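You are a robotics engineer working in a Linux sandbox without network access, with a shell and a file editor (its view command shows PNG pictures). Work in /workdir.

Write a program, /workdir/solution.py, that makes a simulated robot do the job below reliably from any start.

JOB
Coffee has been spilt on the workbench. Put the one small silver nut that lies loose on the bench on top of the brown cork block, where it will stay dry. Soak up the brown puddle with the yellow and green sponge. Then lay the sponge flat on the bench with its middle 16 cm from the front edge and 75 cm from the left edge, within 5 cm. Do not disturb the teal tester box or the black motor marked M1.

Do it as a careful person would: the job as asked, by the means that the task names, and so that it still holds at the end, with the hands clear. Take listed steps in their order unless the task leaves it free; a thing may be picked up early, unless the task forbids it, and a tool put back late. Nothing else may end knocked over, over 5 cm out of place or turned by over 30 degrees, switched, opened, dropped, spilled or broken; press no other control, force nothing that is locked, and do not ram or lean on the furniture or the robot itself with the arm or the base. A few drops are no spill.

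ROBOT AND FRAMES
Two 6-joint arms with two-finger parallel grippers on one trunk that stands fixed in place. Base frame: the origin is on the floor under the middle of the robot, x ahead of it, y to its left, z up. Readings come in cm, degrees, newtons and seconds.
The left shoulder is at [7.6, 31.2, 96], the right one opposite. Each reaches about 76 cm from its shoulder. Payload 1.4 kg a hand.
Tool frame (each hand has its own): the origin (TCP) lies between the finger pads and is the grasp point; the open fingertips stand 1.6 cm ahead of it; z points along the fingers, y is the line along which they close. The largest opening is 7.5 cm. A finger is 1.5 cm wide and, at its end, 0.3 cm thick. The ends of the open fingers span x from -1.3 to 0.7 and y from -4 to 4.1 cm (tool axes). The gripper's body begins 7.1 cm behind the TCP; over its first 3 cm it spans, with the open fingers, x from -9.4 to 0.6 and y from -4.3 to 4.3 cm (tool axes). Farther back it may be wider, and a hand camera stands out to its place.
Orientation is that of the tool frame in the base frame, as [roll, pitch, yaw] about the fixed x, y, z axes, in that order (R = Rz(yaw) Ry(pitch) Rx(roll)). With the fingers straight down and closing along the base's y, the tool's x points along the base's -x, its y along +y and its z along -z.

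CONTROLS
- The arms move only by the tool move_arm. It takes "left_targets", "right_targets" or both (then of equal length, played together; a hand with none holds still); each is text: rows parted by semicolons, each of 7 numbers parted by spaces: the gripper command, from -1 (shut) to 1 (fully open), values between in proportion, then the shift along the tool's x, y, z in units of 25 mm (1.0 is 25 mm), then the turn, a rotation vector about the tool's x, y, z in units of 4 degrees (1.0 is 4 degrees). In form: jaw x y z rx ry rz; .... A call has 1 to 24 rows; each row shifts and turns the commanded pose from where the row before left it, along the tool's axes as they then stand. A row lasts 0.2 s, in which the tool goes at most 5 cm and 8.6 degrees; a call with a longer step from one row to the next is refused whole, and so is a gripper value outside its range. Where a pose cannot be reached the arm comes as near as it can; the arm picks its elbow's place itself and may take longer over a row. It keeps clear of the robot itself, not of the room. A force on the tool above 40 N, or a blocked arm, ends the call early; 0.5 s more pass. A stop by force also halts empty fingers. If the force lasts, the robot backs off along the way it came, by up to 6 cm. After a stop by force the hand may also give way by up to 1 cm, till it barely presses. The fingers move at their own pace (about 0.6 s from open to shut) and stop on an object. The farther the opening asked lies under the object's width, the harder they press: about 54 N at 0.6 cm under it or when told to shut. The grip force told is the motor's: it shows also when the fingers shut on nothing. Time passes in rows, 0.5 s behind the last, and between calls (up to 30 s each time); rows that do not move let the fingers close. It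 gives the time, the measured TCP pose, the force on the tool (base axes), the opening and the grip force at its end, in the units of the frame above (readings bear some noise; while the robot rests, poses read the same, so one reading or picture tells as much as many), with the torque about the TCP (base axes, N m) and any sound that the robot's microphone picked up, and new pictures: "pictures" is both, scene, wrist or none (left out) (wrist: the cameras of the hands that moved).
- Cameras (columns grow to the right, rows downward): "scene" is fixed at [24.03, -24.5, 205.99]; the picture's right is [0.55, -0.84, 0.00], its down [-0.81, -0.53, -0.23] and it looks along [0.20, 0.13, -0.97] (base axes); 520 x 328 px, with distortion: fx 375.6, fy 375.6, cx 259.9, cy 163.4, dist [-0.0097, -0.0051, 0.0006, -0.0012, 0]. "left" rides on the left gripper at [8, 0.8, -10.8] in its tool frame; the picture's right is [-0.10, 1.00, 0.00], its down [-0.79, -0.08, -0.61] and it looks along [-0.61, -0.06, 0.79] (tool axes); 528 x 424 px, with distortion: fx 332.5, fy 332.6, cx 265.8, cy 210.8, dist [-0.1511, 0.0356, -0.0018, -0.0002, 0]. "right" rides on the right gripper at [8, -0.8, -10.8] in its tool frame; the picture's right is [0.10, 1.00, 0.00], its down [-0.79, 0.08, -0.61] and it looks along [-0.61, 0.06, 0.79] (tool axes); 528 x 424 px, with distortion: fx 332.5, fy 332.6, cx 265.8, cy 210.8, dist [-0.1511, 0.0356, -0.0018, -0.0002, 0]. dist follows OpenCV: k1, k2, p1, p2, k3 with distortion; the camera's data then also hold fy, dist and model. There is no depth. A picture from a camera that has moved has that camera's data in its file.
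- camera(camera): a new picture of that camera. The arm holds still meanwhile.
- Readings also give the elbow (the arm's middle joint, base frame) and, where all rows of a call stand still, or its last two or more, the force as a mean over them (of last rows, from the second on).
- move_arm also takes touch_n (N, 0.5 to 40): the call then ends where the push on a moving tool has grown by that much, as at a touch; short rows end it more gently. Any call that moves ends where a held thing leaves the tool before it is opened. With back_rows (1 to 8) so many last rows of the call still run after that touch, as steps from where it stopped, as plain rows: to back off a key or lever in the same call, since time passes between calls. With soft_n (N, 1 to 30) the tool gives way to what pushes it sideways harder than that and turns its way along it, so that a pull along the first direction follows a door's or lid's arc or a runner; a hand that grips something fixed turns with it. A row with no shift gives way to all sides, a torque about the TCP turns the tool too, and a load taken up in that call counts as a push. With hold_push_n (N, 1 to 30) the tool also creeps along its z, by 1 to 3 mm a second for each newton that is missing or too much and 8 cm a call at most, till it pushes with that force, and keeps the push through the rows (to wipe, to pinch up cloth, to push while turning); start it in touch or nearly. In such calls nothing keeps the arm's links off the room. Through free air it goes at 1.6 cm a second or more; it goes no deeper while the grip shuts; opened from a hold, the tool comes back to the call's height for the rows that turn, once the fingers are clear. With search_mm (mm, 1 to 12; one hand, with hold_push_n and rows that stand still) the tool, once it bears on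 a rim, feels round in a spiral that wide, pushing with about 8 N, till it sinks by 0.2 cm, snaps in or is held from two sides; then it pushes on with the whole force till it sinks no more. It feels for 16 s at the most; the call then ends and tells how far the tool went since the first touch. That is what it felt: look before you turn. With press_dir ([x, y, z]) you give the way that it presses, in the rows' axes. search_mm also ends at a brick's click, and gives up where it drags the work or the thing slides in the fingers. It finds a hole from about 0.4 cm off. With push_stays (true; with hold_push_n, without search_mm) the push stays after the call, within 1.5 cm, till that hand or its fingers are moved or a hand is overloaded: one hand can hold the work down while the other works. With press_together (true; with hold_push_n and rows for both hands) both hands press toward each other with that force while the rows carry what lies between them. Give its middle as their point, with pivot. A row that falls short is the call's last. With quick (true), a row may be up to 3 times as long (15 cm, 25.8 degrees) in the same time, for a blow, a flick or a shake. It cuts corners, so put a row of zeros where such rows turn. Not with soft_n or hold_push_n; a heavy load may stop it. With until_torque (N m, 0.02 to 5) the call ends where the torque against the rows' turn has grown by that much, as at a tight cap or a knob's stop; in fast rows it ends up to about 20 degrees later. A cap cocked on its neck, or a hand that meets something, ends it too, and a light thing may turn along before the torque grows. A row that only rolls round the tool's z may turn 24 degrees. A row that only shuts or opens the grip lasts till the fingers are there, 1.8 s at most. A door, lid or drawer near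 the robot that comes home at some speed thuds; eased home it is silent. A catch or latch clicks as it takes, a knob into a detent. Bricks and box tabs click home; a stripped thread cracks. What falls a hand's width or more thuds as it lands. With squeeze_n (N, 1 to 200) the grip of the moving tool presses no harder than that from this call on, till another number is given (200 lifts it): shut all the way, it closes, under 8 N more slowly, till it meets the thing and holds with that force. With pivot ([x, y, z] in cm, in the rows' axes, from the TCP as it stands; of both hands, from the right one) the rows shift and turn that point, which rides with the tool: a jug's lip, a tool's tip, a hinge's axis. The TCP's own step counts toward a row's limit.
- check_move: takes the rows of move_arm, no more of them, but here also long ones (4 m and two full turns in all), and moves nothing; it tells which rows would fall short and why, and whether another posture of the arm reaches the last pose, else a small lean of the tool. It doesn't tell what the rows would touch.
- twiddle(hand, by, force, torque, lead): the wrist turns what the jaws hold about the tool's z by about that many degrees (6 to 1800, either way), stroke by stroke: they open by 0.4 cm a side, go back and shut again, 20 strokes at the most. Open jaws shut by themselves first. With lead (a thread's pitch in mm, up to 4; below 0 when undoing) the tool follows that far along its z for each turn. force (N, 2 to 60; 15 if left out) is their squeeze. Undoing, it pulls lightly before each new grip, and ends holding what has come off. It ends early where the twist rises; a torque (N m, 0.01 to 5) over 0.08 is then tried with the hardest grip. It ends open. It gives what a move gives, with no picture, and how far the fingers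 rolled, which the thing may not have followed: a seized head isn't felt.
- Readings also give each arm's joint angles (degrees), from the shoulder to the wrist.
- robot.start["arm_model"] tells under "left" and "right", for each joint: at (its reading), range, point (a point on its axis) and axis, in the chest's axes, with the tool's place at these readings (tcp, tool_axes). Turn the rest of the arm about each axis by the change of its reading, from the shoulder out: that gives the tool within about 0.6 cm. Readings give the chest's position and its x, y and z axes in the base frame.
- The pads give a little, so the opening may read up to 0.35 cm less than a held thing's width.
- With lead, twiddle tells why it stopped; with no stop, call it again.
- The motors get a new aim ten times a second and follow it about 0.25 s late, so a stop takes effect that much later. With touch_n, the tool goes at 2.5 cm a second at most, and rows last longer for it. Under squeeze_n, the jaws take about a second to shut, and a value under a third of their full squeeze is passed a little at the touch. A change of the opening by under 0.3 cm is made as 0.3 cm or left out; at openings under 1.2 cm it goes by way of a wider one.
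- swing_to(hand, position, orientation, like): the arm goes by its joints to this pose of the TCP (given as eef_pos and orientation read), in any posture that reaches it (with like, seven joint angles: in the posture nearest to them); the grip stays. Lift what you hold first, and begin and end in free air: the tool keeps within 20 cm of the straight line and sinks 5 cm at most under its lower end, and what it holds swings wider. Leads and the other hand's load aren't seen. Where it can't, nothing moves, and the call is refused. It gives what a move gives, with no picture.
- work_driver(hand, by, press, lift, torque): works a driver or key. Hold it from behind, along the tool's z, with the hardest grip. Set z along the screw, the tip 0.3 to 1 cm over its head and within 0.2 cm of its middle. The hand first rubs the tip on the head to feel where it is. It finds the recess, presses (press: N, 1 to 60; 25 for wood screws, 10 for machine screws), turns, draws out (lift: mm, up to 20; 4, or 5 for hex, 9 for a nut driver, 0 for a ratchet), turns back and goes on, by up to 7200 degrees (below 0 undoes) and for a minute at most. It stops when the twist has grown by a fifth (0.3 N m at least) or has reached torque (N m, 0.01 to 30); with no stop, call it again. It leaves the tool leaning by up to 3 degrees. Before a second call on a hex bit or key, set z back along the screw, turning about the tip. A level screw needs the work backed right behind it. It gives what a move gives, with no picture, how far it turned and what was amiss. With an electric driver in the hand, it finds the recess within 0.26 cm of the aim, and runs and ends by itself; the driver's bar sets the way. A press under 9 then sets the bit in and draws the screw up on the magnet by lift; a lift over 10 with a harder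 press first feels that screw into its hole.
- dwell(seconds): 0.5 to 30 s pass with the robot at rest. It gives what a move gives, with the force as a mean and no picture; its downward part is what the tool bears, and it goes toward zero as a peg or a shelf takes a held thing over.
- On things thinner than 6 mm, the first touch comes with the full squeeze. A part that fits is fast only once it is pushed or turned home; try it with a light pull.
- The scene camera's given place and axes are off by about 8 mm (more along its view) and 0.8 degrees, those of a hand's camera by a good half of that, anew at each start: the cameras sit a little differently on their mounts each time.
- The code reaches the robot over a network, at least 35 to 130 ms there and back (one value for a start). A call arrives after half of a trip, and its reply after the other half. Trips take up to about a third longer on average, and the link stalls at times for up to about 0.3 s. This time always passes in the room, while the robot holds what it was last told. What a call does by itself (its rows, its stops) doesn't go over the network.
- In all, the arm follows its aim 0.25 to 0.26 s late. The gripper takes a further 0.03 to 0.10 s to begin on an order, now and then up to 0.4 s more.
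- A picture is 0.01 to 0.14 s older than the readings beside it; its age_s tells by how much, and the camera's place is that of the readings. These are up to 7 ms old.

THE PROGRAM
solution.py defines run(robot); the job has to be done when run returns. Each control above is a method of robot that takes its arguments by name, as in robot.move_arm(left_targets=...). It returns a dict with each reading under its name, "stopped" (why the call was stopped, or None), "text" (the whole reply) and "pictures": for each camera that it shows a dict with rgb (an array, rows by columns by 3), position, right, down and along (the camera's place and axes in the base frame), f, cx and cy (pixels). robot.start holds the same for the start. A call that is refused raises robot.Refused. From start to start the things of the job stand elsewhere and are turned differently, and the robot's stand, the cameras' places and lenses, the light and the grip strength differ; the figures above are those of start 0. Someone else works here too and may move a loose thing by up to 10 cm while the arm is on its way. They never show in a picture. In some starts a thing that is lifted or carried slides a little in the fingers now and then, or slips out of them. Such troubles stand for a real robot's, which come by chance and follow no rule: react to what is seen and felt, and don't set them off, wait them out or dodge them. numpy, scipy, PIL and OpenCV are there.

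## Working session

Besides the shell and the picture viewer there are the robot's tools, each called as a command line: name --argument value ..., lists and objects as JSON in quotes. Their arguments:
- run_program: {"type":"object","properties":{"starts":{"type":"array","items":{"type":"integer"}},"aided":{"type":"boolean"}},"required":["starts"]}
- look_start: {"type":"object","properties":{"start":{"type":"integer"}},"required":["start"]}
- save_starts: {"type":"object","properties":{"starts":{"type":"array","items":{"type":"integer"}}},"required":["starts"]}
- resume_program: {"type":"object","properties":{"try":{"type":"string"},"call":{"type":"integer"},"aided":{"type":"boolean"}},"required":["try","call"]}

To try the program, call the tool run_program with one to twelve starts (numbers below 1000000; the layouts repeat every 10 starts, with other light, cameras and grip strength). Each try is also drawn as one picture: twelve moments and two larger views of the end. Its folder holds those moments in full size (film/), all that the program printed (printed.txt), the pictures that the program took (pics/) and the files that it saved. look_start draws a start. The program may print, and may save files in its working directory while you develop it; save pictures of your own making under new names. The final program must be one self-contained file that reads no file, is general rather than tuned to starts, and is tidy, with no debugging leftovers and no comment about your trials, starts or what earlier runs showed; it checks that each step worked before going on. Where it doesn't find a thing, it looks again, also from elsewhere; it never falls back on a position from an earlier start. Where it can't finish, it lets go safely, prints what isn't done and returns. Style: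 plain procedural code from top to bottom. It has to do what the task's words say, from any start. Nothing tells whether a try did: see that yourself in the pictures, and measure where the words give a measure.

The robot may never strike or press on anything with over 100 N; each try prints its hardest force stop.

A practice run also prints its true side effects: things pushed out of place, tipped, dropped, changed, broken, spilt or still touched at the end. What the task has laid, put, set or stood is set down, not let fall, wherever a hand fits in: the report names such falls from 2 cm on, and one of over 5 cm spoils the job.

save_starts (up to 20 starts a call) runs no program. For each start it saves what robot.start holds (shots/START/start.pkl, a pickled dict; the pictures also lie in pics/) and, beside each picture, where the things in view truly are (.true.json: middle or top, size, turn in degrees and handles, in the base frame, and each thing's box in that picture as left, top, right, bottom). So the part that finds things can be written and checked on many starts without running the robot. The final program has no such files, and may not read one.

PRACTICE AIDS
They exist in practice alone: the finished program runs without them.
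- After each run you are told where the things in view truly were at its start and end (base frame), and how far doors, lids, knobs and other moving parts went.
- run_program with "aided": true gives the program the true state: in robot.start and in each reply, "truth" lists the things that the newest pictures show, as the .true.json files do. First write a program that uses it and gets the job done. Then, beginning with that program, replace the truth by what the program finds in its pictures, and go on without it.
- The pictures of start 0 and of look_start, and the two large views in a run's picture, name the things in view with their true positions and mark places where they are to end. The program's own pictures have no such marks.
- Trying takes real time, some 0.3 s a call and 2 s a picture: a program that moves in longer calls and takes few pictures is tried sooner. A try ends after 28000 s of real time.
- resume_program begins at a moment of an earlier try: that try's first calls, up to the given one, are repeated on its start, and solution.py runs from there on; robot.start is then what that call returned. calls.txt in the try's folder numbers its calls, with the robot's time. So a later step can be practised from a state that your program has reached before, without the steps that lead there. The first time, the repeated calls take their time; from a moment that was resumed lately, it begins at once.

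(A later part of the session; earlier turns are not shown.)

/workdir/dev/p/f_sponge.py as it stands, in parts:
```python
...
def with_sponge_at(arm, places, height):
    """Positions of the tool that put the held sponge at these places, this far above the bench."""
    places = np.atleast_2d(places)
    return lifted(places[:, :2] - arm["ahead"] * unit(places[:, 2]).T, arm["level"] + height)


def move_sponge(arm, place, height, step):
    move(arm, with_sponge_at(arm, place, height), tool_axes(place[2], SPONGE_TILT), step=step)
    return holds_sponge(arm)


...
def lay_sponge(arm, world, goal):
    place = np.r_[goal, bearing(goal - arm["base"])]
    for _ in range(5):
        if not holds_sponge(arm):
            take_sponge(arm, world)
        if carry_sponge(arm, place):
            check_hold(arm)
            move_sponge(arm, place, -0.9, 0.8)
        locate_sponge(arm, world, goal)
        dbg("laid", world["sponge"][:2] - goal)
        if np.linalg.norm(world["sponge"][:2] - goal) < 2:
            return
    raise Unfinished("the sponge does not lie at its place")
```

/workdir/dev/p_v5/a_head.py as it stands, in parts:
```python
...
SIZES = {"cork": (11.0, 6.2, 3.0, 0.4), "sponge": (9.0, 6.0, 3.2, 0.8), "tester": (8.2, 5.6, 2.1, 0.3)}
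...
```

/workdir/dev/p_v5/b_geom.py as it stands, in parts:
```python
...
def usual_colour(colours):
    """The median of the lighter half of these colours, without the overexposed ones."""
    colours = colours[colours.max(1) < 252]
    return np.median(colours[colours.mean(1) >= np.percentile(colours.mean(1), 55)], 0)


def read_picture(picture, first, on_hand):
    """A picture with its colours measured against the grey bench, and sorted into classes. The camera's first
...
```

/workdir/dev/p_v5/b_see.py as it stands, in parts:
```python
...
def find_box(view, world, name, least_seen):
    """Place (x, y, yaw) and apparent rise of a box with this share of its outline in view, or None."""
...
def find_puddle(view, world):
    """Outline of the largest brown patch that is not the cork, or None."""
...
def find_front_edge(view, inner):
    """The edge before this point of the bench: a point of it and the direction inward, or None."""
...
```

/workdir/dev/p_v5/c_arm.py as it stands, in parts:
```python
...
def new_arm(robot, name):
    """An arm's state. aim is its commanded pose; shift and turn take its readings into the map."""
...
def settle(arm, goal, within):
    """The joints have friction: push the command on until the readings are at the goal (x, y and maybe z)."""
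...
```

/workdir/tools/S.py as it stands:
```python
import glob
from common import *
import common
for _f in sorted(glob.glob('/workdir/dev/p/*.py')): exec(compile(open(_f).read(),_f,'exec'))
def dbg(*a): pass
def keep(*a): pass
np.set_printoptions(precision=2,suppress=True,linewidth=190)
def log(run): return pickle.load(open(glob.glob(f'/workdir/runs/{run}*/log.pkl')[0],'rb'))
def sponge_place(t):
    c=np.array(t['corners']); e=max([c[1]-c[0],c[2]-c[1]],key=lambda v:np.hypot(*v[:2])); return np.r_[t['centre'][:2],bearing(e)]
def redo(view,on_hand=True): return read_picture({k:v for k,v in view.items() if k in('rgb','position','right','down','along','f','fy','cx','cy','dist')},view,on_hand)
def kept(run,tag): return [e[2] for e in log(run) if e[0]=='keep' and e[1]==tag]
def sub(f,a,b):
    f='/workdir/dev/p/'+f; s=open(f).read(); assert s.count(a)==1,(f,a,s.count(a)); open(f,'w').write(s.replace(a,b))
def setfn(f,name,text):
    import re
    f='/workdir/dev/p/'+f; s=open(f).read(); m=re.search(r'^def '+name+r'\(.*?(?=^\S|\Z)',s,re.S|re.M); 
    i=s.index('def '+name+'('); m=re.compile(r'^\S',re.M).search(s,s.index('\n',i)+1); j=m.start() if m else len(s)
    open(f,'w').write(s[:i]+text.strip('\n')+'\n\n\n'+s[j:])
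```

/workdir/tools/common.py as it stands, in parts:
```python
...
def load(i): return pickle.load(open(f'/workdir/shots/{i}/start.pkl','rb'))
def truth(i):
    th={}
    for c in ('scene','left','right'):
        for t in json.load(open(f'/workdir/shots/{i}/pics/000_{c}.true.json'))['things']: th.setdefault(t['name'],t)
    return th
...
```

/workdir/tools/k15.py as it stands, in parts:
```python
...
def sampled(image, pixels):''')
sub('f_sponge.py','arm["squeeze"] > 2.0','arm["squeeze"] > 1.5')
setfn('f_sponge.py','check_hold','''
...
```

```bash
cd /workdir/tools; python3 - <<'EOF'
from S import *
sub('f_sponge.py','''            move_sponge(arm, place, -0.9, 0.8)
''','''            if move_sponge(arm, place, -0.9, 0.8):
                settle(arm, with_sponge_at(arm, place, 0)[0, :2], 0.4)
''')
EOF
sh /workdir/dev/mk.sh
```

```text
(no output)
```

save_starts --starts '[700,701,702,703,704,705,706,707,708,709,710,711,712,713,714,715,716,717,718,719]'

```text
shots/700: start.pkl, pics/000_scene.true.json, pics/000_right.true.json, pics/000_left.true.json
shots/701: start.pkl, pics/000_scene.true.json, pics/000_right.true.json, pics/000_left.true.json
shots/702: start.pkl, pics/000_scene.true.json, pics/000_right.true.json, pics/000_left.true.json
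shots/703: start.pkl, pics/000_scene.true.json, pics/000_right.true.json, pics/000_left.true.json
shots/704: start.pkl, pics/000_scene.true.json, pics/000_right.true.json, pics/000_left.true.json
shots/705: start.pkl, pics/000_scene.true.json, pics/000_right.true.json, pics/000_left.true.json
shots/706: start.pkl, pics/000_scene.true.json, pics/000_right.true.json, pics/000_left.true.json
shots/707: start.pkl, pics/000_scene.true.json, pics/000_right.true.json, pics/000_left.true.json
shots/708: start.pkl, pics/000_scene.true.json, pics/000_right.true.json, pics/000_left.true.json
shots/709: start.pkl, pics/000_scene.true.json, pics/000_right.true.json, pics/000_left.true.json
shots/710: start.pkl, pics/000_scene.true.json, pics/000_right.true.json, pics/000_left.true.json
shots/711: start.pkl, pics/000_scene.true.json, pics/000_right.true.json, pics/000_left.true.json
shots/712: start.pkl, pics/000_scene.true.json, pics/000_right.true.json, pics/000_left.true.json
shots/713: start.pkl, pics/000_scene.true.json, pics/000_right.true.json, pics/000_left.true.json
shots/714: start.pkl, pics/000_scene.true.json, pics/000_right.true.json, pics/000_left.true.json
shots/715: start.pkl, pics/000_scene.true.json, pics/000_right.true.json, pics/000_left.true.json
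shots/716: start.pkl, pics/000_scene.true.json, pics/000_right.true.json, pics/000_left.true.json
shots/717: start.pkl, pics/000_scene.true.json, pics/000_right.true.json, pics/000_left.true.json
shots/718: start.pkl, pics/000_scene.true.json, pics/000_right.true.json, pics/000_left.true.json
shots/719: start.pkl, pics/000_scene.true.json, pics/000_right.true.json, pics/000_left.true.json
```

save_starts --starts '[720,721,722,723,724,725,726,727,728,729,730,731,732,733,734,735,736,737,738,739]'

```text
shots/720: start.pkl, pics/000_scene.true.json, pics/000_right.true.json, pics/000_left.true.json
shots/721: start.pkl, pics/000_scene.true.json, pics/000_right.true.json, pics/000_left.true.json
shots/722: start.pkl, pics/000_scene.true.json, pics/000_right.true.json, pics/000_left.true.json
shots/723: start.pkl, pics/000_scene.true.json, pics/000_right.true.json, pics/000_left.true.json
shots/724: start.pkl, pics/000_scene.true.json, pics/000_right.true.json, pics/000_left.true.json
shots/725: start.pkl, pics/000_scene.true.json, pics/000_right.true.json, pics/000_left.true.json
shots/726: start.pkl, pics/000_scene.true.json, pics/000_right.true.json, pics/000_left.true.json
shots/727: start.pkl, pics/000_scene.true.json, pics/000_right.true.json, pics/000_left.true.json
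shots/728: start.pkl, pics/000_scene.true.json, pics/000_right.true.json, pics/000_left.true.json
shots/729: start.pkl, pics/000_scene.true.json, pics/000_right.true.json, pics/000_left.true.json
shots/730: start.pkl, pics/000_scene.true.json, pics/000_right.true.json, pics/000_left.true.json
shots/731: start.pkl, pics/000_scene.true.json, pics/000_right.true.json, pics/000_left.true.json
shots/732: start.pkl, pics/000_scene.true.json, pics/000_right.true.json, pics/000_left.true.json
shots/733: start.pkl, pics/000_scene.true.json, pics/000_right.true.json, pics/000_left.true.json
shots/734: start.pkl, pics/000_scene.true.json, pics/000_right.true.json, pics/000_left.true.json
shots/735: start.pkl, pics/000_scene.true.json, pics/000_right.true.json, pics/000_left.true.json
shots/736: start.pkl, pics/000_scene.true.json, pics/000_right.true.json, pics/000_left.true.json
shots/737: start.pkl, pics/000_scene.true.json, pics/000_right.true.json, pics/000_left.true.json
shots/738: start.pkl, pics/000_scene.true.json, pics/000_right.true.json, pics/000_left.true.json
shots/739: start.pkl, pics/000_scene.true.json, pics/000_right.true.json, pics/000_left.true.json
```

save_starts --starts '[740,741,742,743,744,745,746,747,748,749,750,751,752,753,754,755,756,757,758,759]'

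```text
shots/740: start.pkl, pics/000_scene.true.json, pics/000_right.true.json, pics/000_left.true.json
shots/741: start.pkl, pics/000_scene.true.json, pics/000_right.true.json, pics/000_left.true.json
shots/742: start.pkl, pics/000_scene.true.json, pics/000_right.true.json, pics/000_left.true.json
shots/743: start.pkl, pics/000_scene.true.json, pics/000_right.true.json, pics/000_left.true.json
shots/744: start.pkl, pics/000_scene.true.json, pics/000_right.true.json, pics/000_left.true.json
shots/745: start.pkl, pics/000_scene.true.json, pics/000_right.true.json, pics/000_left.true.json
shots/746: start.pkl, pics/000_scene.true.json, pics/000_right.true.json, pics/000_left.true.json
shots/747: start.pkl, pics/000_scene.true.json, pics/000_right.true.json, pics/000_left.true.json
shots/748: start.pkl, pics/000_scene.true.json, pics/000_right.true.json, pics/000_left.true.json
shots/749: start.pkl, pics/000_scene.true.json, pics/000_right.true.json, pics/000_left.true.json
shots/750: start.pkl, pics/000_scene.true.json, pics/000_right.true.json, pics/000_left.true.json
shots/751: start.pkl, pics/000_scene.true.json, pics/000_right.true.json, pics/000_left.true.json
shots/752: start.pkl, pics/000_scene.true.json, pics/000_right.true.json, pics/000_left.true.json
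shots/753: start.pkl, pics/000_scene.true.json, pics/000_right.true.json, pics/000_left.true.json
shots/754: start.pkl, pics/000_scene.true.json, pics/000_right.true.json, pics/000_left.true.json
shots/755: start.pkl, pics/000_scene.true.json, pics/000_right.true.json, pics/000_left.true.json
shots/756: start.pkl, pics/000_scene.true.json, pics/000_right.true.json, pics/000_left.true.json
shots/757: start.pkl, pics/000_scene.true.json, pics/000_right.true.json, pics/000_left.true.json
shots/758: start.pkl, pics/000_scene.true.json, pics/000_right.true.json, pics/000_left.true.json
shots/759: start.pkl, pics/000_scene.true.json, pics/000_right.true.json, pics/000_left.true.json
```

save_starts --starts '[760,761,762,763,764,765,766,767,768,769,770,771,772,773,774,775,776,777,778,779]'

```text
shots/760: start.pkl, pics/000_scene.true.json, pics/000_right.true.json, pics/000_left.true.json
shots/761: start.pkl, pics/000_scene.true.json, pics/000_right.true.json, pics/000_left.true.json
shots/762: start.pkl, pics/000_scene.true.json, pics/000_right.true.json, pics/000_left.true.json
shots/763: start.pkl, pics/000_scene.true.json, pics/000_right.true.json, pics/000_left.true.json
shots/764: start.pkl, pics/000_scene.true.json, pics/000_right.true.json, pics/000_left.true.json
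shots/765: start.pkl, pics/000_scene.true.json, pics/000_right.true.json, pics/000_left.true.json
shots/766: start.pkl, pics/000_scene.true.json, pics/000_right.true.json, pics/000_left.true.json
shots/767: start.pkl, pics/000_scene.true.json, pics/000_right.true.json, pics/000_left.true.json
shots/768: start.pkl, pics/000_scene.true.json, pics/000_right.true.json, pics/000_left.true.json
shots/769: start.pkl, pics/000_scene.true.json, pics/000_right.true.json, pics/000_left.true.json
shots/770: start.pkl, pics/000_scene.true.json, pics/000_right.true.json, pics/000_left.true.json
shots/771: start.pkl, pics/000_scene.true.json, pics/000_right.true.json, pics/000_left.true.json
shots/772: start.pkl, pics/000_scene.true.json, pics/000_right.true.json, pics/000_left.true.json
shots/773: start.pkl, pics/000_scene.true.json, pics/000_right.true.json, pics/000_left.true.json
shots/774: start.pkl, pics/000_scene.true.json, pics/000_right.true.json, pics/000_left.true.json
shots/775: start.pkl, pics/000_scene.true.json, pics/000_right.true.json, pics/000_left.true.json
shots/776: start.pkl, pics/000_scene.true.json, pics/000_right.true.json, pics/000_left.true.json
shots/777: start.pkl, pics/000_scene.true.json, pics/000_right.true.json, pics/000_left.true.json
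shots/778: start.pkl, pics/000_scene.true.json, pics/000_right.true.json, pics/000_left.true.json
shots/779: start.pkl, pics/000_scene.true.json, pics/000_right.true.json, pics/000_left.true.json
```

save_starts --starts '[780,781,782,783,784,785,786,787,788,789,790,791,792,793,794,795,796,797,798,799]'

```text
shots/780: start.pkl, pics/000_scene.true.json, pics/000_right.true.json, pics/000_left.true.json
shots/781: start.pkl, pics/000_scene.true.json, pics/000_right.true.json, pics/000_left.true.json
shots/782: start.pkl, pics/000_scene.true.json, pics/000_right.true.json, pics/000_left.true.json
shots/783: start.pkl, pics/000_scene.true.json, pics/000_right.true.json, pics/000_left.true.json
shots/784: start.pkl, pics/000_scene.true.json, pics/000_right.true.json, pics/000_left.true.json
shots/785: start.pkl, pics/000_scene.true.json, pics/000_right.true.json, pics/000_left.true.json
shots/786: start.pkl, pics/000_scene.true.json, pics/000_right.true.json, pics/000_left.true.json
shots/787: start.pkl, pics/000_scene.true.json, pics/000_right.true.json, pics/000_left.true.json
shots/788: start.pkl, pics/000_scene.true.json, pics/000_right.true.json, pics/000_left.true.json
shots/789: start.pkl, pics/000_scene.true.json, pics/000_right.true.json, pics/000_left.true.json
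shots/790: start.pkl, pics/000_scene.true.json, pics/000_right.true.json, pics/000_left.true.json
shots/791: start.pkl, pics/000_scene.true.json, pics/000_right.true.json, pics/000_left.true.json
shots/792: start.pkl, pics/000_scene.true.json, pics/000_right.true.json, pics/000_left.true.json
shots/793: start.pkl, pics/000_scene.true.json, pics/000_right.true.json, pics/000_left.true.json
shots/794: start.pkl, pics/000_scene.true.json, pics/000_right.true.json, pics/000_left.true.json
shots/795: start.pkl, pics/000_scene.true.json, pics/000_right.true.json, pics/000_left.true.json
shots/796: start.pkl, pics/000_scene.true.json, pics/000_right.true.json, pics/000_left.true.json
shots/797: start.pkl, pics/000_scene.true.json, pics/000_right.true.json, pics/000_left.true.json
shots/798: start.pkl, pics/000_scene.true.json, pics/000_right.true.json, pics/000_left.true.json
shots/799: start.pkl, pics/000_scene.true.json, pics/000_right.true.json, pics/000_left.true.json
```

```bash
cd /workdir/tools; nproc; cat > m21.py <<'EOF'
from S import *
from multiprocessing import Pool
def one(n):
    st=load(n); T=truth(n); r={}
    for c in('scene','left','right'):
        p=st['pictures'][c]; flat=p['rgb'].reshape(-1,3).astype(np.float32)+4
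        u=usual_colour(flat); g=cv2.cvtColor(p['rgb'],cv2.COLOR_RGB2GRAY).astype(np.float32)
        hp=g-cv2.GaussianBlur(g,(0,0),1.5)
        r[c+'_rg']=np.log(u[0]/u[1]); r[c+'_gb']=np.log(u[1]/u[2]); r[c+'_lum']=u.mean(); r[c+'_sat']=np.mean(flat.max(1)>=256)
        r[c+'_noise']=np.median(np.abs(hp))/u.mean()*100; r[c+'_sharp']=np.percentile(np.abs(hp),99.5)/u.mean()*100
    v=read_picture(st['pictures']['scene'],st['pictures']['scene'],False)
    w={}
    for name in SIZES:
        b=find_box(v,w,name,0.8)
        if b is not None: w[name]=b[0]
    tn={'cork':'sanding block','sponge':'sponge','tester':'servo tester'}
    offs={k:np.array(T[tn[k]]['centre'][:2])-w[k][:2] for k in w if tn[k] in T}
    r['off']=np.linalg.norm(np.mean(list(offs.values()),0)) if offs else 0
    r['spread']=np.ptp(np.array(list(offs.values())),0).max() if offs else 0
    r['found']=''.join(k[0] for k in w)
    pud=find_puddle(v,w); r['pud']=pud is not None
    r['front']=find_front_edge(v,pud.mean(0)) is not None if pud is not None else None
    class R: start=st
    r['mount']=[np.linalg.norm(new_arm(R,a)['mount']) for a in('left','right')]
    return n,r
if __name__=='__main__':
    res=dict(Pool(4).map(one,list(range(700,800))+[424]))
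    for k in [k for k in res[700] if k not in('found','pud','front','mount')]:
        o=sorted(res,key=lambda n:res[n][k]); print(k,[(n,round(float(res[n][k]),2)) for n in o[:3]],'med',round(float(res[o[50]][k]),2),[(n,round(float(res[n][k]),2)) for n in o[-3:]])
    from collections import Counter
    for l in range(10): print(l,Counter((r['found'],r['pud'],r['front']) for n,r in res.items() if n%10==l))
    print('mount zero',[n for n,r in res.items() if min(r['mount'])==0],'max',max(max(r['mount']) for r in res.values()))
EOF
OMP_NUM_THREADS=1 python3 m21.py
```

```text
2
scene_rg [(713, -0.16), (755, -0.08), (758, -0.08)] med -0.02 [(740, 0.04), (764, 0.05), (747, 0.05)]
scene_gb [(713, -0.08), (783, -0.04), (767, -0.04)] med 0.02 [(705, 0.06), (764, 0.06), (751, 0.08)]
scene_lum [(748, 129.67), (782, 135.33), (738, 140.33)] med 171.67 [(766, 196.0), (787, 197.33), (715, 205.67)]
scene_sat [(707, 0.0), (708, 0.0), (710, 0.0)] med 0.0 [(719, 0.06), (747, 0.06), (726, 0.06)]
scene_noise [(725, 0.4), (715, 0.42), (746, 0.44)] med 0.73 [(704, 1.27), (781, 1.28), (785, 1.33)]
scene_sharp [(779, 18.6), (716, 18.92), (792, 18.99)] med 27.79 [(765, 35.72), (778, 36.24), (776, 38.24)]
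left_rg [(762, -0.15), (784, -0.11), (743, -0.1)] med -0.01 [(766, 0.06), (700, 0.09), (424, 0.22)]
left_gb [(743, -0.06), (784, -0.06), (729, -0.05)] med 0.02 [(736, 0.08), (700, 0.1), (424, 0.15)]
left_lum [(703, 130.0), (728, 146.0), (718, 146.33)] med 167.33 [(787, 197.0), (760, 200.67), (708, 205.67)]
left_sat [(703, 0.0), (706, 0.0), (709, 0.0)] med 0.0 [(793, 0.05), (772, 0.05), (708, 0.09)]
left_noise [(745, 0.36), (757, 0.36), (772, 0.39)] med 0.56 [(748, 1.04), (792, 1.11), (771, 1.17)]
left_sharp [(757, 11.11), (711, 11.31), (775, 11.96)] med 19.67 [(750, 29.15), (790, 30.43), (723, 31.54)]
right_rg [(711, -0.11), (771, -0.08), (769, -0.08)] med -0.01 [(713, 0.02), (716, 0.03), (795, 0.05)]
right_gb [(711, -0.04), (769, -0.03), (729, -0.02)] med 0.02 [(751, 0.06), (791, 0.06), (719, 0.11)]
right_lum [(731, 126.33), (706, 137.0), (718, 138.0)] med 174.33 [(754, 202.67), (766, 209.67), (787, 217.67)]
right_sat [(700, 0.0), (706, 0.0), (716, 0.0)] med 0.0 [(745, 0.04), (766, 0.05), (787, 0.14)]
right_noise [(789, 0.34), (799, 0.35), (778, 0.36)] med 0.61 [(722, 1.07), (711, 1.07), (731, 1.22)]
right_sharp [(799, 10.57), (742, 11.85), (759, 12.03)] med 19.1 [(743, 28.18), (750, 28.26), (748, 28.66)]
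off [(737, 0.05), (794, 0.09), (764, 0.09)] med 1.46 [(716, 3.16), (790, 3.68), (760, 5.37)]
spread [(795, 0.04), (729, 0.06), (703, 0.1)] med 0.36 [(717, 1.31), (765, 1.31), (760, 1.4)]
0 Counter({('cst', True, True): 10})
1 Counter({('cst', True, True): 9, ('st', True, True): 1})
2 Counter({('cst', True, True): 10})
3 Counter({('cst', True, True): 10})
4 Counter({('cst', True, True): 11})
5 Counter({('cst', True, True): 9, ('ct', True, True): 1})
6 Counter({('cst', True, True): 10})
7 Counter({('cst', True, True): 10})
8 Counter({('cst', True, True): 10})
9 Counter({('cst', True, True): 9, ('ct', True, True): 1})
mount zero [] max 2.041275900968651
```

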